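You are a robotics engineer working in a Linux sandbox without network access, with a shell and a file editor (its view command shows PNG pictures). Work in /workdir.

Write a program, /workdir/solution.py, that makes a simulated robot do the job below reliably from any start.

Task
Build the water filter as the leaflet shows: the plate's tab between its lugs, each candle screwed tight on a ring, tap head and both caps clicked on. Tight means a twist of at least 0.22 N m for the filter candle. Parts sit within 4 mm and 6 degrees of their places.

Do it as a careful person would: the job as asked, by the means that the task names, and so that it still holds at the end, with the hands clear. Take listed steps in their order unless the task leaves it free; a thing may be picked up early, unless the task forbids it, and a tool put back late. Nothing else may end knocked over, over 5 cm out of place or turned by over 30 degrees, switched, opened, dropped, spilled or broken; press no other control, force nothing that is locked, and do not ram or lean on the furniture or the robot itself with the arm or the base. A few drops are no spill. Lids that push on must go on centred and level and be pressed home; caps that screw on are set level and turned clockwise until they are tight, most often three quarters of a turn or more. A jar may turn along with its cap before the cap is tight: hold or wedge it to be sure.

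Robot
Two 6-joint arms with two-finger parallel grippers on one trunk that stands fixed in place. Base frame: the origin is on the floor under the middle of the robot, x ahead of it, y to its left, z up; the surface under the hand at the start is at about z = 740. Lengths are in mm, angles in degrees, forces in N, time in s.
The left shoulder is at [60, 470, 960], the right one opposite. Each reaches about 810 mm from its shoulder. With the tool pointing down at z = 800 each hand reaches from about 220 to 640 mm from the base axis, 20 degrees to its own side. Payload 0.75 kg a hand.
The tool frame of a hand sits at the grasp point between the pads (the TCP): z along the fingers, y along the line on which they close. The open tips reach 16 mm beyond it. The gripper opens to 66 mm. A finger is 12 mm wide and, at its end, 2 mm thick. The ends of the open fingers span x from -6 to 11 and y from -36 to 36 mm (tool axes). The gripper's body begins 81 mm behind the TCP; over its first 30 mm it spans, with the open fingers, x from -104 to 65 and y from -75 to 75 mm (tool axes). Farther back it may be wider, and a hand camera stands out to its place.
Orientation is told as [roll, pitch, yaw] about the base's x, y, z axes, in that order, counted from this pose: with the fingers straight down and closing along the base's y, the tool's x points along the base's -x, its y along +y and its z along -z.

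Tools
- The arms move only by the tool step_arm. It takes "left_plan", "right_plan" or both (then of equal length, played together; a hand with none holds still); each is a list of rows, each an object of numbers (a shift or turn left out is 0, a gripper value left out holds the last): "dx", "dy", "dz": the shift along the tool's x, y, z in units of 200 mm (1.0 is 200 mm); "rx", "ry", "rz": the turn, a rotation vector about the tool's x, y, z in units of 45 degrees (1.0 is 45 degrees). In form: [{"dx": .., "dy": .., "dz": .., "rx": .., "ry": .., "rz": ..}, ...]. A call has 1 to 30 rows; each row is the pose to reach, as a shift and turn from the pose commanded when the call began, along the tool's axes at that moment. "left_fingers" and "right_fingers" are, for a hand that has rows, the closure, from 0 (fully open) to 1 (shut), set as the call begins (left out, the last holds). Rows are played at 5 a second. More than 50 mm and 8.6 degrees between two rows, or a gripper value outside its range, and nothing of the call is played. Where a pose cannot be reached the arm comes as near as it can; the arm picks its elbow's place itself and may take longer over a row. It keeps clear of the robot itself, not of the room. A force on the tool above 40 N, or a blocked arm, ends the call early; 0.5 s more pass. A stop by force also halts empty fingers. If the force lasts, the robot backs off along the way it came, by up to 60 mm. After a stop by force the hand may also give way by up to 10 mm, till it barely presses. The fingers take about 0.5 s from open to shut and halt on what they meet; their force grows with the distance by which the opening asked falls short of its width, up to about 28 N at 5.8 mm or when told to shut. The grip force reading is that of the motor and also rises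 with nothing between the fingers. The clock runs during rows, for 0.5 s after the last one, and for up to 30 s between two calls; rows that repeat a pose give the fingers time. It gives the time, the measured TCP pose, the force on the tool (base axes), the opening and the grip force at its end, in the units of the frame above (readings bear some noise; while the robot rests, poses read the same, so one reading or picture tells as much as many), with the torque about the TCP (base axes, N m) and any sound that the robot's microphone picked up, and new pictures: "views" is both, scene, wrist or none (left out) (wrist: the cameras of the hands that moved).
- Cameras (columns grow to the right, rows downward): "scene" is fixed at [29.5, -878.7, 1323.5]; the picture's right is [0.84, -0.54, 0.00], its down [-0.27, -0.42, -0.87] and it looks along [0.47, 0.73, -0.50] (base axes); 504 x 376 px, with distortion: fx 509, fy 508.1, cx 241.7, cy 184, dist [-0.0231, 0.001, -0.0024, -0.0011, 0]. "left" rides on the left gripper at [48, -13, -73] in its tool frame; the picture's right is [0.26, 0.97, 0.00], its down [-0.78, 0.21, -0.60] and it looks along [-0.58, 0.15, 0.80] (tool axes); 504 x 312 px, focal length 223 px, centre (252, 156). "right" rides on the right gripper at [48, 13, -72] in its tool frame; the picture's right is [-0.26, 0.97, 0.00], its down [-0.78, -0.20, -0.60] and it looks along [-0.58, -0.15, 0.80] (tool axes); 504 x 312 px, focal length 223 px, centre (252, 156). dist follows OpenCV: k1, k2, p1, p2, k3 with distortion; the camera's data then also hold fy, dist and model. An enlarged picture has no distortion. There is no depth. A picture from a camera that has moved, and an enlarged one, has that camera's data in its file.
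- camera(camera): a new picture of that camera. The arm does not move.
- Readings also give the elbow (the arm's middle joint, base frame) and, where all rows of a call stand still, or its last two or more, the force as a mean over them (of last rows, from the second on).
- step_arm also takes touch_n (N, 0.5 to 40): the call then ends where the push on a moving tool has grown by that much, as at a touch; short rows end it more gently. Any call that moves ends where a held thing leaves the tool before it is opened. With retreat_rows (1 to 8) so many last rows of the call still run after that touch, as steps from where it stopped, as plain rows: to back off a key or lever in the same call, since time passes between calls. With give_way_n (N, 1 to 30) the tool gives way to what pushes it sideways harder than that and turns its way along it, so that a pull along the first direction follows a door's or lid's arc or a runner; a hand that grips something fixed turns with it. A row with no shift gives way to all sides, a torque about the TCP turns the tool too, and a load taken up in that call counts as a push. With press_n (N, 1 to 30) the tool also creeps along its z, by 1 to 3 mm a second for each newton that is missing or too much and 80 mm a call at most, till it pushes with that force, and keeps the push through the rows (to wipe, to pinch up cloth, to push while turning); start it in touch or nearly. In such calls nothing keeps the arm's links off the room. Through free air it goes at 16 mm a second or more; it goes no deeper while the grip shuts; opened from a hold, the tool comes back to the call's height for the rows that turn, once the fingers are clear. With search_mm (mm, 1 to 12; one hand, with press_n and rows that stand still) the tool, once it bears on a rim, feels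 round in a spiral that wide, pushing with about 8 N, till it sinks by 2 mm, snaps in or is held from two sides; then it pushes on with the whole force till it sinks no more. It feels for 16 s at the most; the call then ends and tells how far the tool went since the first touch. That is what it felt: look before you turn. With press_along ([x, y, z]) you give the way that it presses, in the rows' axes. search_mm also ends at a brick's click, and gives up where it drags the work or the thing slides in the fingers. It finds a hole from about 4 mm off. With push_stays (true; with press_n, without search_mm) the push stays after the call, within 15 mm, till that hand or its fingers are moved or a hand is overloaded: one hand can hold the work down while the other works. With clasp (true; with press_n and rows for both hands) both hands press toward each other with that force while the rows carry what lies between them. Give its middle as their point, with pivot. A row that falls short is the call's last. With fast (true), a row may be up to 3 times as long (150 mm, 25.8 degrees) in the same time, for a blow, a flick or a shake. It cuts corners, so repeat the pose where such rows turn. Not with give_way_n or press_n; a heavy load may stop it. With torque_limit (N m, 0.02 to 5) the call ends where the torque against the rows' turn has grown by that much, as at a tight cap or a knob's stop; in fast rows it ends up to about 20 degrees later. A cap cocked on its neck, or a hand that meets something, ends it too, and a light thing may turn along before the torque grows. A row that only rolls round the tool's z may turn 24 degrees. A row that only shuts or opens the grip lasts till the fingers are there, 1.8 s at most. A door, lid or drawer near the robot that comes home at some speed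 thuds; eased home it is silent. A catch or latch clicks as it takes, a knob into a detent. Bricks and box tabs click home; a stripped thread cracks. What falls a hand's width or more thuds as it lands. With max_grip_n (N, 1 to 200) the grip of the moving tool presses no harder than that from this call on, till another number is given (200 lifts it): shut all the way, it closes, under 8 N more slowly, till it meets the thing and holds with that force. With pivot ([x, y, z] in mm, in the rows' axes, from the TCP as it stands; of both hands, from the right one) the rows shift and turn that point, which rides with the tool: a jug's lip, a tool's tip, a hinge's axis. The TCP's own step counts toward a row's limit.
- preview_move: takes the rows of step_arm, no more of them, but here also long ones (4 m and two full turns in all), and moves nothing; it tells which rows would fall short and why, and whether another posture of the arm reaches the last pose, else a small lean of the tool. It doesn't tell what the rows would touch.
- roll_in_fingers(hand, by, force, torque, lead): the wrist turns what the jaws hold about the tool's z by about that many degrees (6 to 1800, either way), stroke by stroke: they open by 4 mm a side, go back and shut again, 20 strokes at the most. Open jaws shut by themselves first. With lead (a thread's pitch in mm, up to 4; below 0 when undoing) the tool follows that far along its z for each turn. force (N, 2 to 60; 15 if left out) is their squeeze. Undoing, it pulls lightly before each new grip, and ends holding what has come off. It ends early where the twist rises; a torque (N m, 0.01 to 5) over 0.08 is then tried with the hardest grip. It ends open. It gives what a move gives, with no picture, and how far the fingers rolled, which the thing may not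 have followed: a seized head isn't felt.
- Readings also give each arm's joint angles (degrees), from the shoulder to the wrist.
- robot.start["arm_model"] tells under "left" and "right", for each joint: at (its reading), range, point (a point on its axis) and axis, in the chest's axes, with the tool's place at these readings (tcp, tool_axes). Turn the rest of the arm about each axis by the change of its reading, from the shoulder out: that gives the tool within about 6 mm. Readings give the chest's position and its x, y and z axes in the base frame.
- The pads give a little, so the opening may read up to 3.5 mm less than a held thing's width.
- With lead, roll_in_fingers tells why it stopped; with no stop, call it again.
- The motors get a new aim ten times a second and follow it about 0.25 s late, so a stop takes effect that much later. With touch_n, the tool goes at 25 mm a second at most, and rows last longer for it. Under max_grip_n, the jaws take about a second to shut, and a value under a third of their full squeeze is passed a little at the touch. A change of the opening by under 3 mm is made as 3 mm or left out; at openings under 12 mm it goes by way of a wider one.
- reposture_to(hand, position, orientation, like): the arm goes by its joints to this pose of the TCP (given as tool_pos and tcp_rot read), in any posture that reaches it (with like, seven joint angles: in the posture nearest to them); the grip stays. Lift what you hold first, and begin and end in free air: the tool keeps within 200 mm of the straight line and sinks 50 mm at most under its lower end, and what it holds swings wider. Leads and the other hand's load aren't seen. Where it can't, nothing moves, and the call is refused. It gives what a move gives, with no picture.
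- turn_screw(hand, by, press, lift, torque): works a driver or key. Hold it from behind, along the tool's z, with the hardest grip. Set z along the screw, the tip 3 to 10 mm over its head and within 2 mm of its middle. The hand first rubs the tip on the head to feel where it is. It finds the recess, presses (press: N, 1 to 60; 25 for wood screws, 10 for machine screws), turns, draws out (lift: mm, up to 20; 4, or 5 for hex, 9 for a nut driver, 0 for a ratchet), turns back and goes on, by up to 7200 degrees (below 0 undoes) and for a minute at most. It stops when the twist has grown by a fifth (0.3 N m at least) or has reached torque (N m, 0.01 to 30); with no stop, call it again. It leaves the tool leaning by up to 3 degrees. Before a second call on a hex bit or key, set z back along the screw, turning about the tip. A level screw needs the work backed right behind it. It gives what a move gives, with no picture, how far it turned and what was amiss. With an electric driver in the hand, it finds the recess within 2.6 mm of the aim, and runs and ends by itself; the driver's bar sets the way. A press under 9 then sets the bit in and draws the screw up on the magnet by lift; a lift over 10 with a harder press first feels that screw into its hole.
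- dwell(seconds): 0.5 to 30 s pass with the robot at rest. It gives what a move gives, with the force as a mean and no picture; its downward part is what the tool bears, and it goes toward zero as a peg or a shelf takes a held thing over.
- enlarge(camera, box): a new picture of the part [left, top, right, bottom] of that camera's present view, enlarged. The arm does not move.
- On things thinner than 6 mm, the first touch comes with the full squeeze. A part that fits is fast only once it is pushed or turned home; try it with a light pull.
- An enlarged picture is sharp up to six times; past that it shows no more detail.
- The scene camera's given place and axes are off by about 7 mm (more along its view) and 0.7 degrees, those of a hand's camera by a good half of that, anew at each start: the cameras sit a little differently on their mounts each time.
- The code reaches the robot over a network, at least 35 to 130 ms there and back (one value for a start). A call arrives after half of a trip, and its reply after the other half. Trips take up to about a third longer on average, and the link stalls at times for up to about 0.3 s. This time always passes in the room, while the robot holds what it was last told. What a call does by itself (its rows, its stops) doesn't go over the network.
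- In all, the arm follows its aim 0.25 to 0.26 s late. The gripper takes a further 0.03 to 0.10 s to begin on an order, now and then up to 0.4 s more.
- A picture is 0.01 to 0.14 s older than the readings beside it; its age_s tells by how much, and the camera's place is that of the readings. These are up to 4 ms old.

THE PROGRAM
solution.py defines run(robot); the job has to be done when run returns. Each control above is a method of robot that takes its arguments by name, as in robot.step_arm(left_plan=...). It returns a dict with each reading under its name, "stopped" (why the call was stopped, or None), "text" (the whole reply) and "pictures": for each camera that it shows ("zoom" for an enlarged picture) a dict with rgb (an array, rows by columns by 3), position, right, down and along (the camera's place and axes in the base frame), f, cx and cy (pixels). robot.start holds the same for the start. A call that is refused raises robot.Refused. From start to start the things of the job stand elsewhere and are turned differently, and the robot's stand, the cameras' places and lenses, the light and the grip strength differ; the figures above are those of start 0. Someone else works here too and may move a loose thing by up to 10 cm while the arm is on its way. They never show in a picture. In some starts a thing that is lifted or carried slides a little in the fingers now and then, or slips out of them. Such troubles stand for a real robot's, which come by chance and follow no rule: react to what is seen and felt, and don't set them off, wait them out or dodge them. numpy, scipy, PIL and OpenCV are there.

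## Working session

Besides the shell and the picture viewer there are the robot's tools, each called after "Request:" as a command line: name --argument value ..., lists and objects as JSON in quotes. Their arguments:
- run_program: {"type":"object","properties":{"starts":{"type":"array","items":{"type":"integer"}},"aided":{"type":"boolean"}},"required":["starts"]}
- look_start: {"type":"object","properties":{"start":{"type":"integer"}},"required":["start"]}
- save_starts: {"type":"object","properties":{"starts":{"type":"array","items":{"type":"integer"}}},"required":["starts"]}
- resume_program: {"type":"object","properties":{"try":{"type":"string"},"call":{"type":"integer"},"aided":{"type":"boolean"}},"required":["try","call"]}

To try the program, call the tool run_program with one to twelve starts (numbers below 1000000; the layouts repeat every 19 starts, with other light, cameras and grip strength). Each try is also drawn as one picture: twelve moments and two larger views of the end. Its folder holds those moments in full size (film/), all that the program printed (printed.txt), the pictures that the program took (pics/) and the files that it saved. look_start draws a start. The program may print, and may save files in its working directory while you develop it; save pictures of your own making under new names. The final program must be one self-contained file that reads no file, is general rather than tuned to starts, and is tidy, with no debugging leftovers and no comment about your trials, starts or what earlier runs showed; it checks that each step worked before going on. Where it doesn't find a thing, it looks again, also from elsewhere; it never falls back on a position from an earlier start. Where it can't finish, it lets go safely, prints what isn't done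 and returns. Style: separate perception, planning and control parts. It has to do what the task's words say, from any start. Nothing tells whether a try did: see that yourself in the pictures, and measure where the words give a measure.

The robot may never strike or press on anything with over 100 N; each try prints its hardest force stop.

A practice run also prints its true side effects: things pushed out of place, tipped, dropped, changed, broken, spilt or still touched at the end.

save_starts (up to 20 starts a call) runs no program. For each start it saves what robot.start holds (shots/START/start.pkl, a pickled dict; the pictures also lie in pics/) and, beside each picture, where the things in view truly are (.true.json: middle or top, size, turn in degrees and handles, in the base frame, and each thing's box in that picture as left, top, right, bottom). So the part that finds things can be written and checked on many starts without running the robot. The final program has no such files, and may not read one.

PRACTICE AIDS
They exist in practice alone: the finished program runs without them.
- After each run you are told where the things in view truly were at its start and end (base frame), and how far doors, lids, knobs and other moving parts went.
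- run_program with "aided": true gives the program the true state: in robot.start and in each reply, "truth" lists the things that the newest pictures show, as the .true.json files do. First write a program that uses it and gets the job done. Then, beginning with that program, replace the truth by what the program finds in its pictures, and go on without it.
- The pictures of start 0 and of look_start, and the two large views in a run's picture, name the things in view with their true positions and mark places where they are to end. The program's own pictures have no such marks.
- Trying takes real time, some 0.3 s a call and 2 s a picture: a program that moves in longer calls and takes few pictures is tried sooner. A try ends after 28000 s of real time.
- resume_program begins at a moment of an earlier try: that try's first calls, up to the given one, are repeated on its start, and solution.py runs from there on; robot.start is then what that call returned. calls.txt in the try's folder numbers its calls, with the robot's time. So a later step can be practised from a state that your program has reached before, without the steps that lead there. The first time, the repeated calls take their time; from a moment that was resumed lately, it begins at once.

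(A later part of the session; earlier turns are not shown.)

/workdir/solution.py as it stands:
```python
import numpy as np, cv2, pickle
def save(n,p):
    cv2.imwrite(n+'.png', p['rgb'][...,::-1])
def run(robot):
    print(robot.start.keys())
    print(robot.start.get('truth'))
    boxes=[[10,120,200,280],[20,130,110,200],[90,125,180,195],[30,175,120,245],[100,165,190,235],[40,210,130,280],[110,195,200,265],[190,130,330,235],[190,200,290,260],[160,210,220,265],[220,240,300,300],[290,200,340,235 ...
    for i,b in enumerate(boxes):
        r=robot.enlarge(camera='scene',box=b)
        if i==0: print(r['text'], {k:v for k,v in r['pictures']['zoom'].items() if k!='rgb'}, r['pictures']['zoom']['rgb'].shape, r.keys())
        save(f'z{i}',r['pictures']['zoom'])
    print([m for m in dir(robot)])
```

Request:
run_program --starts '[5]' --aided true

```text
start 5: the program ran to its end; ended at 1 s after 13 calls; force stops 0; side effects: none; picture: runs/003_start5/film.png
truly, at the start (base frame, mm): filter tank middle [521.0, -23.0, 848.0], turned -90.0 degrees; candle plate middle [560.0, 182.0, 780.0], turned -90.0 degrees; sealing ring middle [435.0, -139.0, 762.0], turned -90.0 degrees; sealing ring middle [436.0, -209.0, 762.0], turned -90.0 degrees; sealing ring middle [436.0, -279.0, 762.0], turned -90.0 degrees; filter barrel middle [571.0, -238.0, 819.0], turned -90.0 degrees; filter lid middle [445.0, 384.0, 766.0], turned 12.0 degrees; strainer cup middle [612.0, 336.0, 773.0], turned 158.0 degrees; filter candle middle [612.0, -393.0, 803.0], turned -90.0 degrees; filter candle middle [517.0, -393.0, 803.0], turned -90.0 degrees; filter candle middle [422.0, -394.0, 803.0], turned -90.0 degrees; dust cap middle [374.0, 161.0, 760.0],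 turned -90.0 degrees; tap head middle [379.0, 71.0, 766.0], turned -90.0 degrees; vent cap middle [366.0, -174.0, 761.0], turned -90.0 degrees; black work board middle [490.0, -23.0, 754.0], turned -90.0 degrees
truly, at the end (base frame, mm): filter tank middle [521.0, -23.0, 848.0], turned -90.0 degrees; candle plate middle [560.0, 182.0, 780.0], turned -90.0 degrees; sealing ring middle [435.0, -139.0, 762.0], turned -90.0 degrees; sealing ring middle [436.0, -209.0, 762.0], turned -90.0 degrees; sealing ring middle [436.0, -279.0, 762.0], turned -90.0 degrees; filter barrel middle [571.0, -238.0, 819.0], turned -90.0 degrees; filter lid middle [445.0, 384.0, 766.0], turned 12.0 degrees; strainer cup middle [612.0, 336.0, 773.0], turned 158.0 degrees; filter candle middle [612.0, -393.0, 803.0], turned -90.0 degrees; filter candle middle [517.0, -393.0, 803.0], turned -90.0 degrees; filter candle middle [422.0, -394.0, 803.0], turned -90.0 degrees; dust cap middle [374.0, 161.0, 760.0], turned -90.0 degrees; tap head middle [379.0, 71.0, 766.0], turned -90.0 degrees; vent cap middle [366.0, -174.0, 761.0], turned -90.0 degrees; black work board middle [490.0, -23.0, 754.0], turned -90.0 degrees
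': [34.0, 34.0, 5.0], 'yaw': -90.0, 'tilt': 0, 'foot_top_z': [760.0, 765.0]}, {'name': 'sealing ring', 'centre': [436.0, -279.0, 762.0], 'size': [34.0, 34.0, 5.0], 'yaw': -90.0, 'tilt': 0, 'foot_top_z': [760.0, 765.0]}, {'name': 'filter barrel', 'centre': [571.0, -238.0, 819.0], 'size': [164.0, 164.0, 135.0], 'yaw': -90.0, 'tilt': 0, 'foot_top_z': [752.0, 887.0]}, {'name': 'filter lid', 'centre': [445.0, 384.0, 766.0], 'size': [170.0, 170.0, 29.0], 'yaw': 12.0, 'tilt': 0, 'foot_top_z': [752.0, 781.0]}, {'name': 'strainer cup', 'centre': [612.0, 336.0, 773.0], 'size': [56.0, 53.0, 42.0], 'yaw': 158.0, 'tilt': 0, 'foot_top_z': [752.0, 794.0]}, {'name': 'filter candle', 'centre': [612.0, -393.0, 803.0], 'size': [49.0, 49.0, 103.0], 'yaw': -90.0, 'tilt': 0, 'foot_top_z': [752.0, 855.0]}, {'name': 'filter candle', 'centre': [517.0, -393.0, 803.0], 'size': [49.0, 49.0, 103.0], 'yaw': -90.0, 'tilt': 0, 'foot_top_z': [752.0, 855.0]}, {'name': 'filter candle', 'centre': [422.0, -394.0, 803.0], 'size': [49.0, 49.0, 103.0], 'yaw': -90.0, 'tilt': 0, 'foot_top_z': [752.0, 855.0]}, {'name': 'dust cap', 'centre': [374.0, 161.0, 760.0], 'size': [56.0, 56.0, 16.0], 'yaw': -90.0, 'tilt': 0, 'foot_top_z': [752.0, 768.0]}, {'name': 'tap head', 'centre': [379.0, 71.0, 766.0], 'size': [29.0, 29.0, 28.0], 'yaw': -90.0, 'tilt': 0, 'foot_top_z': [752.0, 780.0]}, {'name': 'vent cap', 'centre': [366.0, -174.0, 761.0], 'size': [22.0, 22.0, 18.0], 'yaw': -90.0, 'tilt': 0, 'foot_top_z': [752.0, 770.0]}, {'name': 'black work board', 'centre': [490.0, -23.0, 754.0], 'size': [840.0, 340.0, 28.0], 'yaw': -90.0, 'tilt': 0, 'foot_top_z': [740.0, 768.0]}]
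2.34 times; it has an f, cx and cy of its own {'position': array([  33.8, 1279. , 1204.9]), 'right': array([-0.9159, -0.4014,  0.    ]), 'down': array([-0.1   ,  0.2283, -0.9684]), 'along': array([ 0.3887, -0.887 , -0.2492]), 'f': 1189.4, 'cx': 572.7, 'cy': 149.7, 'age_s': 0.046} (376, 504, 3) dict_keys(['stopped', 'text', '2.34 times; it has an f, cx and cy of its own', 'truth', 'pictures'])
['Refused', '__class__', '__delattr__', '__dict__', '__dir__', '__doc__', '__eq__', '__firstlineno__', '__format__', '__ge__', '__getattr__', '__getattribute__', '__getstate__', '__gt__', '__hash__', '__init__', '__init_subclass__', '__le__', '__lt__', '__module__', '__ne__', '__new__', '__reduce__', '__reduce_ex__', '__repr__', '__setattr__', '__sizeof__', '__static_attributes__', '__str__', '__subclasshook__', '__weakref__', '_answer', '_n', 'start']
```

```bash
cd /workdir/runs/003_start5; ls . pics; cat calls.txt; python3 -c "
import cv2, numpy as np
ims=[cv2.imread(f'z{i}.png') for i in range(13)]
print([i.shape for i in ims])
def pad(i):
    o=np.zeros((376,504,3),np.uint8); o[:i.shape[0],:i.shape[1]]=i; return o
ims=[pad(i) for i in ims]
cv2.imwrite('/tmp/a.png',np.vstack([np.hstack(ims[1:3]),np.hstack(ims[3:5]),np.hstack(ims[5:7])]))
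cv2.imwrite('/tmp/b.png',np.vstack([np.hstack(ims[7:10]),np.hstack(ims[10:13])]))
"
```

```text
.:
calls.txt
film
film.png
pics
printed.txt
solution.py
z0.png
z1.png
z10.png
z11.png
z12.png
z2.png
z3.png
z4.png
z5.png
z6.png
z7.png
z8.png
z9.png

pics:
000_left.json
000_left.png
000_right.json
000_right.png
000_scene.json
000_scene.png
001_zoom.json
001_zoom.png
002_zoom.json
002_zoom.png
003_zoom.json
003_zoom.png
004_zoom.json
004_zoom.png
005_zoom.json
005_zoom.png
006_zoom.json
006_zoom.png
007_zoom.json
007_zoom.png
008_zoom.json
008_zoom.png
009_zoom.json
009_zoom.png
010_zoom.json
010_zoom.png
011_zoom.json
011_zoom.png
012_zoom.json
012_zoom.png
013_zoom.json
013_zoom.png
1 0.1 s enlarge
2 0.1 s enlarge
3 0.2 s enlarge
4 0.3 s enlarge
5 0.4 s enlarge
6 0.5 s enlarge
7 0.6 s enlarge
8 0.7 s enlarge
9 0.7 s enlarge
10 0.8 s enlarge
11 1.0 s enlarge
12 1.0 s enlarge
13 1.1 s enlarge
[(376, 504, 3), (376, 504, 3), (376, 504, 3), (376, 504, 3), (376, 504, 3), (376, 504, 3), (376, 504, 3), (376, 504, 3), (376, 504, 3), (376, 504, 3), (376, 504, 3), (376, 504, 3), (376, 504, 3)]
```

View /tmp/a.png

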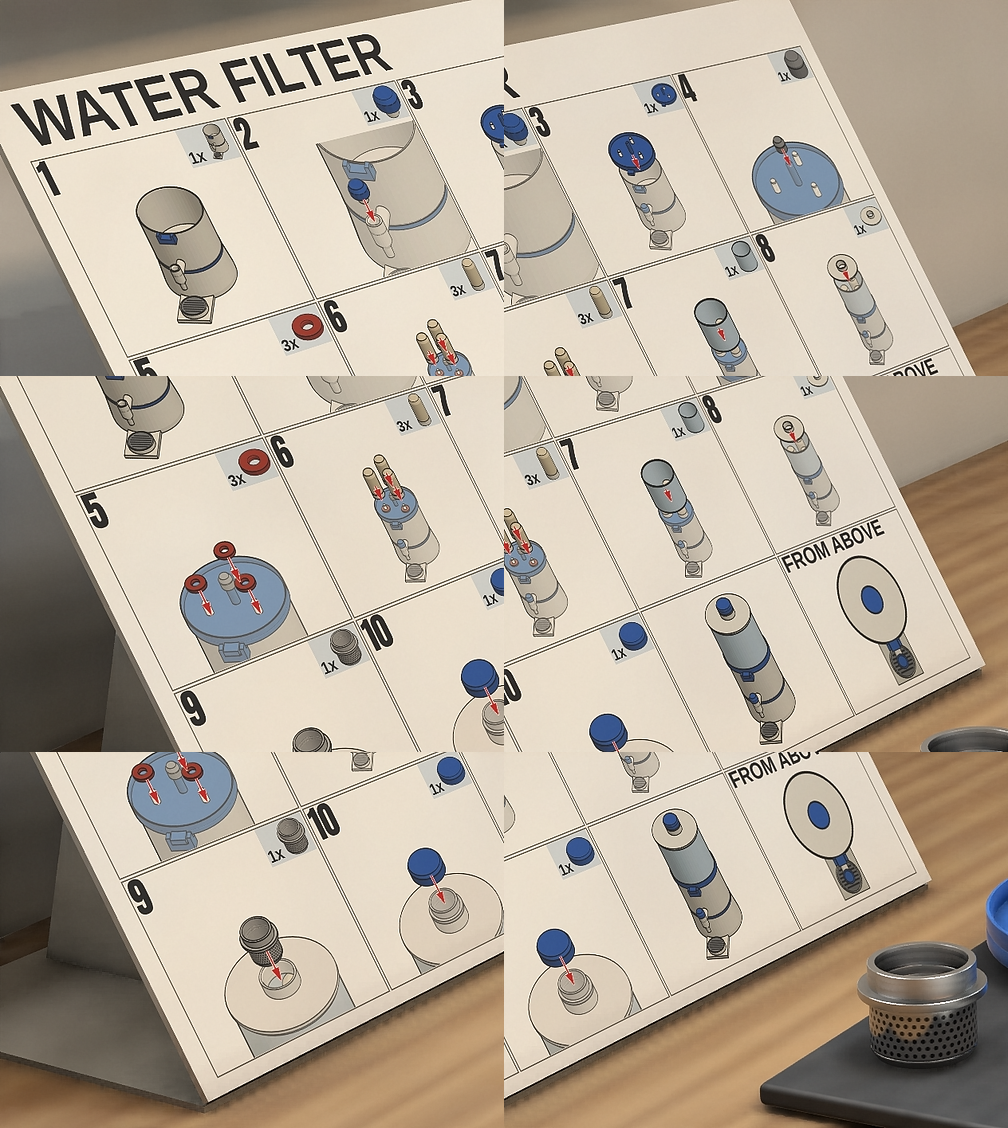

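View /tmp/b.png

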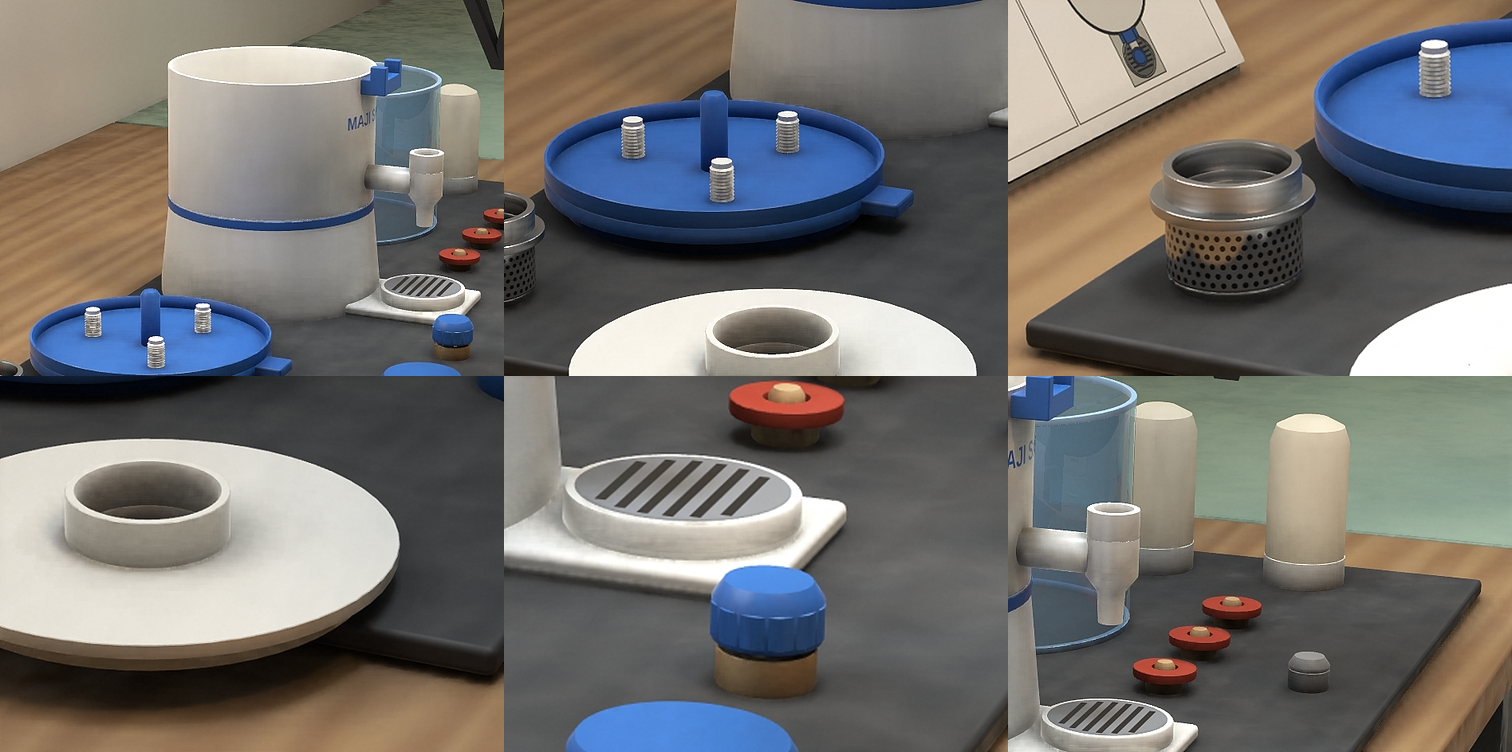

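```bash
cd /workdir
cat > lib0.py <<'E'
import numpy as np, cv2, pickle, time
from scipy.spatial.transform import Rotation as Rot
R0=np.diag([-1.,1,-1])
def rpy2R(r): return Rot.from_euler('xyz',r,degrees=True).as_matrix()@R0
def R2rpy(R): return Rot.from_matrix(R@R0).as_euler('xyz',degrees=True)
def rv(v): return Rot.from_rotvec(np.radians(v)).as_matrix()
def logR(R): return np.degrees(Rot.from_matrix(R).as_rotvec())
def toolR(yaw,tilt=0,roll=0): return rv([0,0,yaw])@rv([0,-tilt,0])@R0@rv([0,0,roll])
def save(n,p): cv2.imwrite(n+'.png', p['rgb'][...,::-1])
class Arm:
    def __init__(s,robot,side):
        s.robot=robot; s.side=side; s.take(robot.start)
    def take(s,r):
        s.r=r; k=s.side+'_'
        if k+'tool_pos' in r:
            s.p=np.array(r[k+'tool_pos']); s.R=rpy2R(r[k+'tcp_rot']); s.F=np.array(r[k+'contact_force']); s.M=np.array(r[k+'moment']); s.w=r[k+'grip_width']; s.q=np.array(r[k+'joint angles'])
        return r
    def rel(s,dp,dR=None,n=None,hold=0,fingers=None,step=30,**kw):
        d=s.R.T@np.array(dp,float); w=np.zeros(3) if dR is None else s.R.T@logR(dR)
        n=n or max(1,int(np.ceil(max(np.linalg.norm(d)/step,np.linalg.norm(w)/7))))
        rows=[dict(zip(['dx','dy','dz','rx','ry','rz'],map(float,np.r_[d/200,w/45]*min(1,(i+1)/n)))) for i in range(n+hold)]
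        a={s.side+'_plan':rows}
        if fingers is not None: a[s.side+'_fingers']=fingers
        return s.take(s.robot.step_arm(**a,**kw))
    def go(s,p,R=None,it=1,**kw):
        R=s.R if R is None else R
        for i in range(it):
            r=s.rel(np.array(p)-s.p,R@s.R.T,**kw)
        return r
    def st(s): return f"t={s.r.get('time')} p={s.p} rpy={R2rpy(s.R).round(1)} F={s.F} M={s.M} w={s.w} q={s.q} stop={s.r['stopped']}"
def find(r,name): return [t for t in r['truth'] if t['name']==name]
E
cat > exp.py <<'E'
def run(robot):
    import os; print(os.getcwd(), os.path.exists('/workdir/lib0.py'), os.cpu_count())
    t0=time.time()
    R=Arm(robot,'right'); L=Arm(robot,'left')
    r=L.go([330,330,1020],toolR(0)); print(r['text']); print(L.st(), time.time()-t0)
    tank=find(robot.start,'filter tank')[0]; c=np.array(tank['centre'])+[38.5,0,0]
    g=c+[-80*0.7,-80*0.7,0]
    R.go([g[0],g[1],1000],toolR(45,0,90)); print(R.st(), time.time()-t0)
    for i in range(3):
        R.go([g[0],g[1],1000],toolR(45,0,90)); print(R.st(), time.time()-t0)
    for d in [1,1,1,1,1,-1,-1,-1,-1,-1,-1]:
        R.rel([0,0,d]); print(R.st())
    for d in [1,1,1,1,1,-1,-1,-1,-1,-1,-1]:
        R.rel([d*.7,-d*.7,0]); print(R.st())
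    r=R.go([g[0],g[1],970],toolR(45,0,90),views='both'); print(R.st(), time.time()-t0)
    R.go([g[0],g[1],925],toolR(45,0,90),touch_n=10); print(R.st(), time.time()-t0); print(R.r['text'])
    R.rel([0,0,0],fingers=1,hold=3,views='both'); print(R.st())
    R.rel([0,0,30],views='both',hold=2); print(R.st(), find(R.r,'filter tank'))
    R.rel([-80,0,0],views='both',hold=2); print(R.st(), find(R.r,'filter tank'))
    R.rel([0,0,-30],views='both',hold=2); print(R.st(), find(R.r,'filter tank'))
    R.rel([0,0,0],fingers=0,hold=3); print(R.st())
    R.rel([0,0,70],views='both',hold=2); print(R.st(), find(R.r,'filter tank'),time.time()-t0)
E
cat lib0.py exp.py > solution.py
```

```text
(no output)
```

Request:
run_program --starts '[5]' --aided true

```text
start 5: the program ran to its end; ended at 35 s after 35 calls; force stops 0; side effects: none; picture: runs/004_start5/film.png
truly, at the start (base frame, mm): filter tank middle [521.0, -23.0, 848.0], turned -90.0 degrees; candle plate middle [560.0, 182.0, 780.0], turned -90.0 degrees; sealing ring middle [435.0, -139.0, 762.0], turned -90.0 degrees; sealing ring middle [436.0, -209.0, 762.0], turned -90.0 degrees; sealing ring middle [436.0, -279.0, 762.0], turned -90.0 degrees; filter barrel middle [571.0, -238.0, 819.0], turned -90.0 degrees; filter lid middle [445.0, 384.0, 766.0], turned 12.0 degrees; strainer cup middle [612.0, 336.0, 773.0], turned 158.0 degrees; filter candle middle [612.0, -393.0, 803.0], turned -90.0 degrees; filter candle middle [517.0, -393.0, 803.0], turned -90.0 degrees; filter candle middle [422.0, -394.0, 803.0], turned -90.0 degrees; dust cap middle [374.0, 161.0, 760.0], turned -90.0 degrees; tap head middle [379.0, 71.0, 766.0], turned -90.0 degrees; vent cap middle [366.0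, -174.0, 761.0], turned -90.0 degrees; black work board middle [490.0, -23.0, 754.0], turned -90.0 degrees
truly, at the end (base frame, mm): filter tank middle [521.0, -23.0, 848.0], turned -90.0 degrees; candle plate middle [560.0, 182.0, 780.0], turned -90.0 degrees; sealing ring middle [435.0, -139.0, 762.0], turned -90.0 degrees; sealing ring middle [436.0, -209.0, 762.0], turned -90.0 degrees; sealing ring middle [436.0, -279.0, 762.0], turned -90.0 degrees; filter barrel middle [571.0, -238.0, 819.0], turned -90.0 degrees; filter lid middle [445.0, 384.0, 766.0], turned 12.0 degrees; strainer cup middle [612.0, 336.0, 773.0], turned 158.0 degrees; filter candle middle [612.0, -393.0, 803.0], turned -90.0 degrees; filter candle middle [517.0, -393.0, 803.0], turned -90.0 degrees; filter candle middle [422.0, -394.0, 803.0], turned -90.0 degrees; dust cap middle [374.0, 161.0, 760.0], turned -90.0 degrees; tap head middle [379.0, 71.0, 766.0], turned -90.0 degrees; vent cap middle [366.0, -174.0, 761.0], turned -90.0 degrees; black work board middle [490.0, -23.0, 754.0], turned -90.0 degrees
018.6]
left_tcp_rot: [-0.1, 0.5, 0.2]
left_contact_force: [-5.1, 3.0, -3.9]
left_moment: [-0.19, -0.3, 0.01]
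left_grip_width: 66.0
left_grasp_force: 0.0
left_joint angles: [27.2, -9.3, 0.0, 108.4, 0.3, 81.4, 27.4]
left_elbow: [68.9, 464.9, 1266.1]
right_tool_pos: [476.1, -87.9, 970.8]
right_tcp_rot: [-0.5, 0.2, -39.4]
right_contact_force: [2.0, 0.8, -4.1]
right_moment: [-0.27, 0.29, 0.0]
right_grip_width: 66.0
right_grasp_force: 0.0
right_joint angles: [42.5, 54.4, 0.0, 19.3, 0.2, 106.8, 81.9]
right_elbow: [265.0, -281.8, 1085.9]
right hand out of reach, approached as far as the arm can: row 1 (row 1: the arm is stretched; short by 9.0 mm and 1.0 degrees)
right joints allow a turn about the tool's z of: [90.0, -250.0]
chest position: [0.2, 0.1, 959.8]
chest axes: [[1.0, 0.0, 0.0], [0.0, 1.0, 0.0], [0.0, 0.0, 1.0]]
stopped in row 2 (right hand): the force on the tool changed by as much as was asked; the commanded pose now lies on the row's line, as far along as the tool got
t=27.6 p=[476.6 -87.1 968.8] rpy=[ -0.3   0.2 -39.4] F=[18.3 17.   2.6] M=[-0.19  0.38  0.03] w=0.0 q=[ 42.5  54.1   0.   20.3   0.2 105.9  81.9] stop=None
t=28.6 p=[474.8 -88.9 999.5] rpy=[  2.1  -0.1 -39.4] F=[-7.3 -5.7 -0.3] M=[ 0.28 -0.2   0.05] w=0.0 q=[ 42.5  53.1   0.   16.    0.2 108.8  81.9] stop=None [{'name': 'filter tank', 'centre': [521.0, -23.0, 848.0], 'size': [176.0, 253.0, 193.0], 'yaw': -90.0, 'tilt': 0, 'foot_top_z': [752.0, 945.0]}]
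t=30.4 p=[396.4 -87.3 986. ] rpy=[  0.5  -0.1 -39.4] F=[16.7 18.7  4. ] M=[-0.22  0.35  0.02] w=0.0 q=[48.7 31.5  0.  58.3  0.  89.7 88.1] stop=None [{'name': 'filter tank', 'centre': [521.0, -23.0, 848.0], 'size': [176.0, 253.0, 193.0], 'yaw': -90.0, 'tilt': 0, 'foot_top_z': [752.0, 945.0]}]
t=31.5 p=[394.4 -88.8 956.2] rpy=[  0.3  -0.1 -39.4] F=[14.6 15.2  2.8] M=[-0.24  0.35 -0.01] w=0.0 q=[48.8 31.4  0.  64.1  0.  84.1 88.2] stop=None [{'name': 'filter tank', 'centre': [521.0, -23.0, 848.0], 'size': [176.0, 253.0, 193.0], 'yaw': -90.0, 'tilt': 0, 'foot_top_z': [752.0, 945.0]}]
t=33.4 p=[394.3 -88.9 956.2] rpy=[  0.3  -0.1 -39.4] F=[ 6.8  8.5 -1.2] M=[ 0.2  -0.22  0.03] w=65.8 q=[48.8 31.4  0.  64.2 -0.1 84.1 88.2] stop=None
t=34.9 p=[ 393.1  -90.5 1030.5] rpy=[  0.7  -0.1 -39.5] F=[-7.7 -8.7 -7.3] M=[ 0.23 -0.3  -0.01] w=65.8 q=[48.8 31.1  0.  50.5 -0.1 97.7 88.2] stop=None [{'name': 'filter tank', 'centre': [521.0, -23.0, 848.0], 'size': [176.0, 253.0, 193.0], 'yaw': -90.0, 'tilt': 0, 'foot_top_z': [752.0, 945.0]}] 15.918952703475952
```

```bash
cd /workdir; head -52 runs/004_start5/printed.txt | cut -c1-220
```

```text
/workdir/runs/004_start5 True 2
time: 2.0
left_tool_pos: [333.1, 327.0, 1018.6]
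left_tcp_rot: [-0.1, 0.2, 0.1]
left_contact_force: [11.6, -6.0, 2.0]
left_moment: [-0.06, -0.35, 0.02]
left_grip_width: 66.0
left_grasp_force: 0.1
left_joint angles: [27.6, -8.8, 0.0, 107.9, 0.2, 81.1, 27.6]
left_elbow: [71.1, 464.0, 1265.9]
right_tool_pos: [325.0, -140.1, 1000.8]
right_tcp_rot: [-0.5, 0.5, -0.1]
right_contact_force: [-1.8, -1.9, -1.6]
right_moment: [0.11, -0.11, 0.0]
right_grip_width: 66.0
right_grasp_force: 0.1
right_joint angles: [51.2, 13.5, 0.0, 83.6, 0.1, 83.6, 51.2]
right_elbow: [140.3, -370.1, 1238.0]
left joints allow a turn about the tool's z of: [200.0, -140.0]
chest position: [0.2, 0.1, 959.8]
chest axes: [[1.0, 0.0, 0.0], [0.0, 1.0, 0.0], [0.0, 0.0, 1.0]]
t=2.0 p=[ 333.1  327.  1018.6] rpy=[-0.1  0.2  0.1] F=[11.6 -6.   2. ] M=[-0.06 -0.35  0.02] w=66.0 q=[ 27.6  -8.8   0.  107.9   0.2  81.1  27.6] stop=None 0.7204477787017822
t=3.9 p=[465.4 -91.2 998.4] rpy=[ -0.5   0.3 -36.1] F=[-5.  -2.8  0.6] M=[ 0.06 -0.01  0.06] w=66.0 q=[ 43.   54.5   0.   13.4   0.3 112.6  79.1] stop=None 1.3462655544281006
t=4.7 p=[ 467.1  -90.7 1001.9] rpy=[  0.3   0.1 -36.2] F=[-5.9 -4.3 -0.3] M=[ 0.32 -0.34  0.03] w=66.0 q=[ 42.9  54.1   0.   13.6   0.3 112.1  79.2] stop=None 1.6275923252105713
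t=5.4 p=[ 467.4  -90.9 1001.9] rpy=[  0.4   0.1 -36.3] F=[-3.8 -4.1  1.4] M=[ 0.16 -0.18  0.05] w=66.0 q=[ 42.8  54.1   0.   13.5   0.3 112.1  79.2] stop=None 1.979088544845581
t=6.2 p=[ 467.7  -91.9 1000.3] rpy=[  0.1   0.2 -37. ] F=[-9.5 -8.7 -1.8] M=[ 0.26 -0.31  0.01] w=66.0 q=[ 42.8  53.1   0.   16.1   0.3 110.8  79.8] stop=None 2.392937421798706
t=7.0 p=[ 468.2  -92.1 1000.9] rpy=[  0.2   0.2 -37. ] F=[-10.   -8.5  -2.9] M=[ 0.28 -0.3   0.  ] w=66.0 q=[ 42.7  53.1   0.   15.8   0.3 110.9  79.8] stop=None
t=7.8 p=[ 468.2  -92.3 1000.9] rpy=[  0.2   0.2 -37.1] F=[-8.  -5.1 -0.5] M=[ 0.28 -0.33  0.01] w=66.0 q=[ 42.7  53.1   0.   15.8   0.3 111.   79.8] stop=None
t=8.5 p=[ 468.   -92.5 1001.1] rpy=[  0.1   0.2 -37.1] F=[-7.7 -5.5 -1.3] M=[ 0.28 -0.34  0.03] w=66.0 q=[ 42.7  53.3   0.   15.3   0.3 111.3  79.8] stop=None
t=9.3 p=[ 468.1  -92.5 1001.1] rpy=[  0.2   0.2 -37.1] F=[-7.2 -6.  -1.8] M=[ 0.26 -0.28  0.03] w=66.0 q=[ 42.7  53.3   0.   15.3   0.3 111.3  79.8] stop=None
t=10.1 p=[467.7 -92.9 998.8] rpy=[ -0.4   0.3 -37.1] F=[0.7 0.9 1.3] M=[-0.14  0.12  0.01] w=66.0 q=[ 42.7  54.7   0.   13.    0.3 112.7  79.8] stop=None
t=10.9 p=[468.4 -92.3 994.6] rpy=[ -0.6   0.3 -37.1] F=[-4.3 -2.8 -2.6] M=[ 0.32 -0.33  0.02] w=66.0 q=[ 42.7  54.5   0.   14.4   0.3 111.8  79.8] stop=None
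t=11.7 p=[467.8 -93.2 995.3] rpy=[ -0.5   0.3 -37.1] F=[-3.4 -3.5 -1.2] M=[ 0.14 -0.18 -0.03] w=66.0 q=[ 42.7  53.    0.   17.    0.3 110.5  79.8] stop=None
t=12.4 p=[468.3 -93.  993.9] rpy=[ -0.6   0.3 -37.1] F=[6.3 5.7 1.8] M=[-0.31  0.32 -0.01] w=66.0 q=[ 42.7  53.2   0.   17.1   0.3 110.4  79.8] stop=None
t=13.2 p=[468.6 -92.3 989.2] rpy=[ -0.9   0.4 -37.1] F=[9.4 9.1 3.7] M=[-0.3   0.28  0.02] w=66.0 q=[ 42.7  53.3   0.   17.7   0.3 109.9  79.8] stop=None
t=14.2 p=[468.8 -92.3 978.2] rpy=[ -1.9   0.5 -37.1] F=[16.4 15.5  2.9] M=[-0.26  0.27  0.02] w=66.0 q=[ 42.7  53.5   0.   19.6   0.3 108.9  79.8] stop=None
t=14.9 p=[469.3 -92.  983.4] rpy=[ -1.2   0.4 -37.1] F=[-4.7 -3.7 -6.9] M=[ 0.31 -0.31  0.03] w=66.0 q=[ 42.6  52.8   0.   19.9   0.3 108.6  79.8] stop=None
t=15.9 p=[469.5 -92.6 981.7] rpy=[ -1.5   0.5 -37.2] F=[-3.6 -1.8 -5.7] M=[ 0.22 -0.28  0.  ] w=66.0 q=[ 42.6  52.8   0.   20.3   0.3 108.4  79.8] stop=None
t=16.7 p=[470.1 -93.4 992. ] rpy=[ -0.4   0.3 -37.2] F=[-9.7 -7.6 -5.1] M=[ 0.28 -0.28 -0.08] w=66.0 q=[ 42.5  52.4   0.   19.    0.3 109.   79.8] stop=None
t=17.5 p=[470.7 -94.2 993.9] rpy=[ -0.2   0.2 -37.3] F=[-10.6  -9.3  -4.7] M=[ 0.33 -0.32 -0.01] w=66.0 q=[ 42.4  52.3   0.   18.8   0.3 109.1  79.7] stop=None
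t=18.2 p=[470.8 -94.2 994.1] rpy=[ -0.1   0.2 -37.3] F=[-10.6  -8.5  -4.6] M=[ 0.28 -0.35 -0.06] w=66.0 q=[ 42.4  52.3   0.   18.7   0.3 109.2  79.7] stop=None
t=19.0 p=[472.2 -95.8 997.5] rpy=[  0.1   0.2 -37.3] F=[-11.4  -9.5  -4.5] M=[ 0.22 -0.35 -0.03] w=66.0 q=[ 42.2  52.2   0.   18.3   0.3 109.4  79.5] stop=None
t=19.8 p=[472.2 -96.  989.2] rpy=[ -0.8   0.3 -37.3] F=[9.4 9.7 3.6] M=[-0.29  0.32 -0.05] w=66.0 q=[ 42.1  52.7   0.   19.1   0.3 109.1  79.5] stop=None
t=20.5 p=[472.3 -95.8 990.5] rpy=[ -0.6   0.3 -37.3] F=[-7.2 -8.2 -5.4] M=[ 0.27 -0.33  0.02] w=66.0 q=[ 42.1  52.4   0.   19.2   0.3 109.   79.5] stop=None
t=21.3 p=[472.2 -95.9 982.8] rpy=[ -1.4   0.5 -37.3] F=[14.7 12.8  3.3] M=[-0.26  0.3   0.04] w=66.0 q=[ 42.2  52.9   0.   19.8   0.3 108.8  79.5] stop=None
t=22.1 p=[470.7 -94.8 979. ] rpy=[ -1.8   0.5 -37.2] F=[10.2  8.7 -1.6] M=[-0.1   0.15  0.07] w=66.0 q=[ 42.3  53.    0.   20.5   0.3 108.5  79.6] stop=None
t=22.8 p=[470.6 -94.7 979.2] rpy=[ -1.8   0.5 -37.2] F=[9.8 8.  0. ] M=[-0.09  0.16  0.02] w=66.0 q=[ 42.3  53.    0.   20.5   0.3 108.5  79.6] stop=None
t=23.6 p=[469.5 -93.6 977.9] rpy=[ -1.9   0.5 -37.2] F=[13.8 10.6  0. ] M=[-0.15  0.18  0.05] w=66.0 q=[ 42.5  52.8   0.   20.9   0.3 108.2  79.8] stop=None
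t=24.4 p=[470.8 -92.4 991.9] rpy=[ -0.5   0.3 -38. ] F=[-0.9 -1.2  1.1] M=[-0.23  0.29  0.05] w=66.0 q=[ 42.5  55.7   0.   12.4   0.3 112.4  80.6] stop=None 10.527056694030762
t=25.9 p=[476.1 -87.9 970.8] rpy=[ -0.5   0.2 -39.4] F=[ 2.   0.8 -4.1] M=[-0.27  0.29  0.  ] w=66.0 q=[ 42.5  54.4   0.   19.3   0.2 106.8  81.9] stop=stopped in row 2 (right hand): the force on the tool changed by as m
time: 25.9
left_tool_pos: [330.5, 329.4, 1018.6]
```

```bash
cd /workdir; cat >> lib0.py <<'E'
class CArm(Arm):
    """tracks the commanded pose"""
    def __init__(s,robot,side):
        super().__init__(robot,side); s.cp=s.p.copy(); s.cR=rpy2R([0,0,0])
    def cmd(s,p,R=None,n=None,hold=0,fingers=None,step=30,**kw):
        R=s.cR if R is None else R; p=np.array(p,float)
        d=s.cR.T@(p-s.cp); w=logR(s.cR.T@R)
        n=n or max(1,int(np.ceil(max(np.linalg.norm(d)/step,np.linalg.norm(w)/7))))
        rows=[dict(zip(['dx','dy','dz','rx','ry','rz'],map(float,np.r_[d/200,w/45]*min(1,(i+1)/n)))) for i in range(n+hold)]
        a={s.side+'_plan':rows}
        if fingers is not None: a[s.side+'_fingers']=fingers
        r=s.take(s.robot.step_arm(**a,**kw))
        s.cp,s.cR=p,R
        if r['stopped'] or 'out of reach' in r['text']:
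            print('!!',r['stopped'],[l for l in r['text'].split('\n') if 'reach' in l]); s.cp,s.cR=s.p.copy(),s.R.copy()
        return r
    def er(s): return f"t={s.r.get('time')} p={s.p} e={(s.p-s.cp).round(1)} er={logR(s.R@s.cR.T).round(1)} F={s.F} M={s.M} w={s.w} q={s.q}"
E
cat > exp.py <<'E'
def run(robot):
    R=CArm(robot,'right')
    tank=find(robot.start,'filter tank')[0]; c=np.array(tank['centre'])+[38.5,0,0]
    p=np.array([450,-220,1000.])
    R.cmd(p,toolR(0)); print(R.er())
    R.cmd(p,hold=5); print(R.er())
    for ax in ([0,0,1],[.84,.54,0],[-.54,.84,0]):
        print(ax)
        for d in [1,1,1,1,1,1,-1,-1,-1,-1,-1,-1,-2,-2]:
            p=p+d*np.array(ax); R.cmd(p); print(d,R.er())
    az=np.degrees(np.arctan2(c[1]+470,c[0]-60)); 
    a=az-7; u=np.array([np.cos(np.radians(a)),np.sin(np.radians(a)),0]); v=np.array([u[1],-u[0],0])
    g=c+v*80; g[2]=922
    Rg=toolR(a,40)
    R.cmd(g-Rg[:,2]*60,Rg,views='both'); print(R.er())
    R.cmd(g,Rg,step=10,views='both'); print(R.er())
    R.cmd(g,fingers=1,hold=3,views='both'); print(R.er())
    R.cmd(g+[0,0,30],step=10,views='both',hold=2); print(R.er(), find(R.r,'filter tank'))
    R.cmd(g+[-100,0,30],step=10,views='both',hold=2); print(R.er(), find(R.r,'filter tank'))
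    R.cmd(g+[-100,0,0],step=10,views='both',hold=2); print(R.er(), find(R.r,'filter tank'))
    R.cmd(R.cp,fingers=0.3,hold=3); print(R.er())
    R.cmd(R.cp+[0,0,70],views='both',hold=2); print(R.er(), find(R.r,'filter tank'))
E
cat lib0.py exp.py > solution.py
```

```text
(no output)
```

Request:
run_program --starts '[5]' --aided true

```text
start 5: the program ran to its end; ended at 52 s after 52 calls; force stops 0; side effects: none; picture: runs/005_start5/film.png
truly, at the start (base frame, mm): filter tank middle [521.0, -23.0, 848.0], turned -90.0 degrees; candle plate middle [560.0, 182.0, 780.0], turned -90.0 degrees; sealing ring middle [435.0, -139.0, 762.0], turned -90.0 degrees; sealing ring middle [436.0, -209.0, 762.0], turned -90.0 degrees; sealing ring middle [436.0, -279.0, 762.0], turned -90.0 degrees; filter barrel middle [571.0, -238.0, 819.0], turned -90.0 degrees; filter lid middle [445.0, 384.0, 766.0], turned 12.0 degrees; strainer cup middle [612.0, 336.0, 773.0], turned 158.0 degrees; filter candle middle [612.0, -393.0, 803.0], turned -90.0 degrees; filter candle middle [517.0, -393.0, 803.0], turned -90.0 degrees; filter candle middle [422.0, -394.0, 803.0], turned -90.0 degrees; dust cap middle [374.0, 161.0, 760.0], turned -90.0 degrees; tap head middle [379.0, 71.0, 766.0], turned -90.0 degrees; vent cap middle [366.0, -174.0, 761.0], turned -90.0 degrees; black work board middle [490.0, -23.0, 754.0], turned -90.0 degrees
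truly, at the end (base frame, mm): filter tank middle [426.0, -43.0, 848.0], turned -85.0 degrees; candle plate middle [560.0, 182.0, 780.0], turned -90.0 degrees; sealing ring middle [435.0, -140.0, 762.0], turned -77.0 degrees; filter barrel middle [571.0, -238.0, 819.0], turned -90.0 degrees; filter lid middle [445.0, 384.0, 766.0], turned 12.0 degrees; strainer cup middle [612.0, 336.0, 773.0], turned 158.0 degrees; filter candle middle [422.0, -394.0, 803.0], turned -90.0 degrees; dust cap middle [374.0, 161.0, 760.0], turned -90.0 degrees; tap head middle [379.0, 71.0, 766.0], turned -90.0 degrees; vent cap middle [366.0, -174.0, 761.0], turned -90.0 degrees; black work board middle [490.0, -23.0, 754.0], turned -90.0 degrees
1 t=33.4 p=[ 445.7 -220.1  985.3] e=[ -0.4   1.2 -10.7] er=[-1.   1.8 -0.1] F=[ 6.2  3.9 -2.7] M=[ 0.04 -0.08  0.01] w=66.0 q=[32.9 22.2  0.  73.6  0.2 86.3 32.9]
-1 t=34.2 p=[ 446.5 -220.8  985.5] e=[ -0.1   1.4 -10.5] er=[-1.   1.8 -0.1] F=[8.6 6.1 0.6] M=[-0.09  0.15 -0.02] w=66.0 q=[32.8 22.2  0.  73.6  0.2 86.3 32.7]
-2 t=34.9 p=[ 447.  -221.9  985.8] e=[ -0.7   1.9 -10.2] er=[-1.   1.7  0. ] F=[ 7.7  6.2 -0.3] M=[-0.11  0.09 -0.03] w=66.0 q=[32.6 22.1  0.  73.6  0.2 86.3 32.6]
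-2 t=35.7 p=[ 448.3 -224.   985.8] e=[ -0.5   1.5 -10.2] er=[-0.9  1.7 -0.1] F=[ 8.6  5.5 -0.7] M=[-0.08  0.08  0.01] w=66.0 q=[32.3 22.1  0.  73.6  0.2 86.2 32.3]
t=37.9 p=[ 569.  -112.8  966.5] e=[-4.5 -2.1 -1.5] er=[-0.5  1.1 -0.4] F=[-14.3  -9.4  -1. ] M=[-0.28  0.24  0.  ] w=66.0 q=[35.1 30.6  0.  72.  -0.4 38.6  0.9]
t=39.6 p=[602.5 -89.3 920.7] e=[-2.7 -0.6 -1.3] er=[-0.2  0.8 -0.3] F=[-16.4 -11.8  -0.9] M=[ 0.08 -0.09  0.04] w=66.0 q=[35.1 41.8  0.  61.3 -0.2 37.7  0.8]
t=41.5 p=[598.5 -81.4 922.6] e=[-6.7  7.3  0.6] er=[-0.5  0.5  1.2] F=[-12.   -5.9   2.6] M=[ 0.24 -0.2   0.35] w=1.6 q=[35.8 42.   0.  60.7  0.1 38.  -0.3]
t=43.3 p=[598.8 -88.8 928. ] e=[ -6.4  -0.1 -24. ] er=[-1.9  2.4  0.6] F=[-15.7 -10.   -9.7] M=[ 0.16 -0.69 -0.03] w=1.8 q=[35.3 42.1  0.  58.5 -0.1 42.5 -0.2] [{'name': 'filter tank', 'centre': [512.0, -44.0, 851.0], 'size': [176.0, 253.0, 193.0], 'yaw': -81.0, 'tilt': 2, 'foot_top_z': [751.0, 951.0]}]
t=46.5 p=[507.8 -93.1 924.9] e=[  2.6  -4.4 -27.1] er=[-2.1  2.8 -0.8] F=[19.  14.3 -7.6] M=[-0.2   0.08 -0.34] w=1.6 q=[41.7 27.2  0.  85.2 -8.9 31.7 13.6] [{'name': 'filter tank', 'centre': [425.0, -43.0, 849.0], 'size': [176.0, 253.0, 193.0], 'yaw': -85.0, 'tilt': 0, 'foot_top_z': [752.0, 947.0]}]
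t=48.2 p=[508.4 -92.8 923.8] e=[ 3.2 -4.1  1.8] er=[-0.2  0.8 -1.1] F=[7.6 4.8 9. ] M=[-1.02  0.92 -0.55] w=1.6 q=[ 41.7  26.5   0.   87.8 -10.4  27.2  15.6] [{'name': 'filter tank', 'centre': [426.0, -43.0, 848.0], 'size': [176.0, 253.0, 193.0], 'yaw': -85.0, 'tilt': 0, 'foot_top_z': [752.0, 945.0]}]
t=50.0 p=[505.  -89.4 922.2] e=[-0.2 -0.7  0.2] er=[-0.1  0.8 -0.2] F=[2.  1.7 3.4] M=[-0.24  0.12 -0.06] w=46.5 q=[ 42.1  26.5   0.   88.1 -10.1  26.6  14.9]
t=51.6 p=[504.3 -90.  969.8] e=[ -0.9  -1.3 -22.2] er=[-1.5  2.2 -0.2] F=[ 0.7  0.6 -9. ] M=[ 0.23 -0.32  0.06] w=46.5 q=[42.1 23.8  0.  82.  -7.4 37.4 11.8] [{'name': 'filter tank', 'centre': [426.0, -43.0, 848.0], 'size': [176.0, 253.0, 193.0], 'yaw': -85.0, 'tilt': 0, 'foot_top_z': [752.0, 945.0]}]
```

```bash
cd /workdir; head -52 runs/005_start5/printed.txt | sed 's/p=\[[^]]*\]//; s/w=66.0.*//' | cut -c1-200
```

```text
t=1.6  e=[-2.2  0.1  3.1] er=[-0.2  0.3 -0.1] F=[-13.4  -9.   -6.5] M=[ 0.16 -0.37 -0.05] 
t=3.3  e=[-1.3  0.3  2.9] er=[-0.1  0.3 -0.1] F=[-13.9  -7.2  -4.6] M=[ 0.15 -0.38 -0.02] 
[0, 0, 1]
1 t=4.2  e=[-1.2  0.3  1.9] er=[-0.1  0.3 -0.1] F=[-13.4  -8.2  -5. ] M=[ 0.13 -0.34 -0.06] 
1 t=5.0  e=[-1.   0.4  3.3] er=[-0.1  0.3 -0.1] F=[-15.3  -9.3  -5.8] M=[ 0.19 -0.43 -0.03] 
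1 t=5.8  e=[-0.9  0.4  2.4] er=[-0.1  0.3 -0.1] F=[-9.3 -3.7 -2.8] M=[ 0.12 -0.31 -0.03] 
1 t=6.5  e=[-1.1  0.2  1.4] er=[-0.2  0.4 -0.1] F=[-11.3  -6.8  -4.9] M=[ 0.19 -0.41 -0.04] 
1 t=7.3  e=[-1.5  0.   0.6] er=[-0.2  0.5 -0.1] F=[-13.6  -8.1  -6.3] M=[ 0.17 -0.43 -0.04] 
1 t=8.1  e=[-1.   0.1  1.3] er=[-0.2  0.5 -0.1] F=[-13.9  -8.9  -6.4] M=[ 0.16 -0.4  -0.03] 
-1 t=8.8  e=[-0.9  0.2  2.4] er=[-0.2  0.5 -0.1] F=[-4.  -1.4 -0.2] M=[-0.05  0.06 -0.03] 
-1 t=9.6  e=[-0.9  0.2  3.3] er=[-0.2  0.5 -0.1] F=[0.2 1.7 2.9] M=[-0.23  0.29 -0.03] 
-1 t=10.4  e=[-0.5  0.3  3.3] er=[-0.1  0.3 -0.1] F=[3.3 2.6 5.5] M=[-0.26  0.33 -0.06] 
-1 t=11.2  e=[-0.5  0.3  4. ] er=[-0.1  0.3 -0.1] F=[3.1 2.4 5.7] M=[-0.31  0.31  0.  ] 
-1 t=11.9  e=[-0.3  0.4  3.7] er=[-0.1  0.3 -0.1] F=[2.7 1.9 6.5] M=[-0.28  0.33 -0.05] 
-1 t=12.7  e=[-0.1  0.5  3.9] er=[-0.1  0.3  0. ] F=[2.8 2.7 6.1] M=[-0.31  0.29  0.  ] 
-2 t=13.4  e=[-0.8  0.1  3.1] er=[-0.2  0.4  0. ] F=[4.9 1.3 4.9] M=[-0.3   0.3  -0.01] 
-2 t=14.2  e=[-0.6  0.3  4. ] er=[-0.1  0.4 -0.1] F=[3.3 2.9 5.7] M=[-0.27  0.34 -0.01] 
[0.84, 0.54, 0]
1 t=15.0  e=[-1.4 -0.3  3.8] er=[-0.1  0.4 -0.1] F=[-6.6 -4.1  0.9] M=[-0.15  0.18  0.01] 
1 t=15.7  e=[-2.  -0.9  2.1] er=[-0.2  0.6 -0.1] F=[-14.5  -8.7  -4.7] M=[-0.03 -0.08 -0.03] 
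1 t=16.5  e=[-1.7 -0.4  1.8] er=[-0.2  0.5 -0.1] F=[-14.   -8.9  -6.1] M=[ 0.11 -0.28 -0.01] 
1 t=17.3  e=[-1.8 -0.8  1.7] er=[-0.2  0.4 -0.1] F=[-15.   -9.4  -5.4] M=[ 0.2  -0.31 -0.01] 
1 t=18.1  e=[-1.4 -0.8  2.6] er=[-0.1  0.4 -0.1] F=[-15.7 -10.   -5.8] M=[ 0.15 -0.41  0.01] 
1 t=18.8  e=[-1.6 -0.6  2.3] er=[-0.1  0.4 -0.1] F=[-15.3 -10.5  -6.1] M=[ 0.18 -0.42 -0.04] 
-1 t=19.6  e=[-0.7  0.   2.4] er=[-0.1  0.4 -0.1] F=[-5.2 -3.  -1.1] M=[ 0.07 -0.15 -0.01] 
-1 t=20.4  e=[0.1 0.5 2.3] er=[-0.1  0.4 -0.1] F=[2.6 1.5 3.3] M=[-0.03 -0.01 -0.04] 
-1 t=21.1  e=[-0.3  0.2  0.3] er=[-0.3  0.8 -0.1] F=[7.1 5.7 5.8] M=[-0.25  0.25 -0.03] 
-1 t=21.9  e=[-0.1  0.3 -1.3] er=[-0.5  0.9 -0.1] F=[7.6 5.3 5.4] M=[-0.28  0.35  0.  ] 
-1 t=22.7  e=[-0.2  0.1 -3.6] er=[-0.6  1.2 -0.1] F=[11.   6.4  5. ] M=[-0.26  0.38 -0.03] 
-1 t=23.4  e=[ 0.2  0.5 -4.6] er=[-0.7  1.3 -0.1] F=[11.5  7.8  4.4] M=[-0.26  0.33 -0.02] 
-2 t=24.2  e=[ 0.2  0.5 -8.8] er=[-0.9  1.7 -0.1] F=[14.9  8.9  3.9] M=[-0.28  0.29  0.01] 
-2 t=25.0  e=[  1.1   1.1 -10.5] er=[-1.1  1.9 -0.1] F=[16.  10.7  3.5] M=[-0.29  0.32 -0.03] 
[-0.54, 0.84, 0]
1 t=25.7  e=[  1.5   0.2 -10.8] er=[-1.1  1.9 -0.1] F=[14.   8.6  1.5] M=[-0.24  0.27 -0.02] 
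1 t=26.5  e=[  1.   -0.8 -11.2] er=[-1.1  2.  -0.1] F=[17.3  9.5  3.1] M=[-0.25  0.37  0.04] 
1 t=27.3  e=[  0.9  -0.6 -11.1] er=[-1.1  1.9 -0.1] F=[14.9  7.6  1.3] M=[-0.25  0.33  0.05] 
1 t=28.0  e=[  1.1  -1.  -11. ] er=[-1.1  1.9 -0.1] F=[14.4  8.1  2.9] M=[-0.26  0.32  0.04] 
1 t=28.8  e=[  1.6  -1.4 -10.7] er=[-1.1  1.9 -0.1] F=[12.   7.7  1.4] M=[-0.17  0.3   0.04] 
1 t=29.6  e=[  1.4  -0.9 -10.7] er=[-1.1  1.9 -0.1] F=[12.7  6.4  1.4] M=[-0.21  0.27  0.05] 
-1 t=30.3  e=[  1.   -0.  -10.9] er=[-1.   1.8 -0.1] F=[16.  10.2  4.3] M=[-0.28  0.38  0.05] 
-1 t=31.1  e=[  0.3   0.8 -10.9] er=[-1.   1.8 -0.1] F=[7.4 6.  0.7] M=[-0.2   0.21 -0.02] 
-1 t=31.8  e=[ -0.2   1.6 -10.8] er=[-1.   1.8 -0.1] F=[9.5 7.7 1.1] M=[-0.2   0.19 -0.01] 
-1 t=32.6  e=[ -0.4   1.3 -10.9] er=[-1.   1.8 -0.1] F=[ 6.1  4.7 -2.1] M=[ 0.01 -0.03 -0.04] 
-1 t=33.4  e=[ -0.4   1.2 -10.7] er=[-1.   1.8 -0.1] F=[ 6.2  3.9 -2.7] M=[ 0.04 -0.08  0.01] 
-1 t=34.2  e=[ -0.1   1.4 -10.5] er=[-1.   1.8 -0.1] F=[8.6 6.1 0.6] M=[-0.09  0.15 -0.02] 
-2 t=34.9  e=[ -0.7   1.9 -10.2] er=[-1.   1.7  0. ] F=[ 7.7  6.2 -0.3] M=[-0.11  0.09 -0.03] 
-2 t=35.7  e=[ -0.5   1.5 -10.2] er=[-0.9  1.7 -0.1] F=[ 8.6  5.5 -0.7] M=[-0.08  0.08  0.01] 
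t=37.9  e=[-4.5 -2.1 -1.5] er=[-0.5  1.1 -0.4] F=[-14.3  -9.4  -1. ] M=[-0.28  0.24  0.  ] 
t=39.6  e=[-2.7 -0.6 -1.3] er=[-0.2  0.8 -0.3] F=[-16.4 -11.8  -0.9] M=[ 0.08 -0.09  0.04] 
t=41.5  e=[-6.7  7.3  0.6] er=[-0.5  0.5  1.2] F=[-12.   -5.9   2.6] M=[ 0.24 -0.2   0.35] w=1.6 q=[35.8 42.   0.  60.7  0.1 38.  -0.3]
t=43.3  e=[ -6.4  -0.1 -24. ] er=[-1.9  2.4  0.6] F=[-15.7 -10.   -9.7] M=[ 0.16 -0.69 -0.03] w=1.8 q=[35.3 42.1  0.  58.5 -0.1 42.5 -0.2] [{'name': 'filter tank', 'centre': [512.0, -44.0, 851.0], 'si
t=46.5  e=[  2.6  -4.4 -27.1] er=[-2.1  2.8 -0.8] F=[19.  14.3 -7.6] M=[-0.2   0.08 -0.34] w=1.6 q=[41.7 27.2  0.  85.2 -8.9 31.7 13.6] [{'name': 'filter tank', 'centre': [425.0, -43.0, 849.0], 'size'
```

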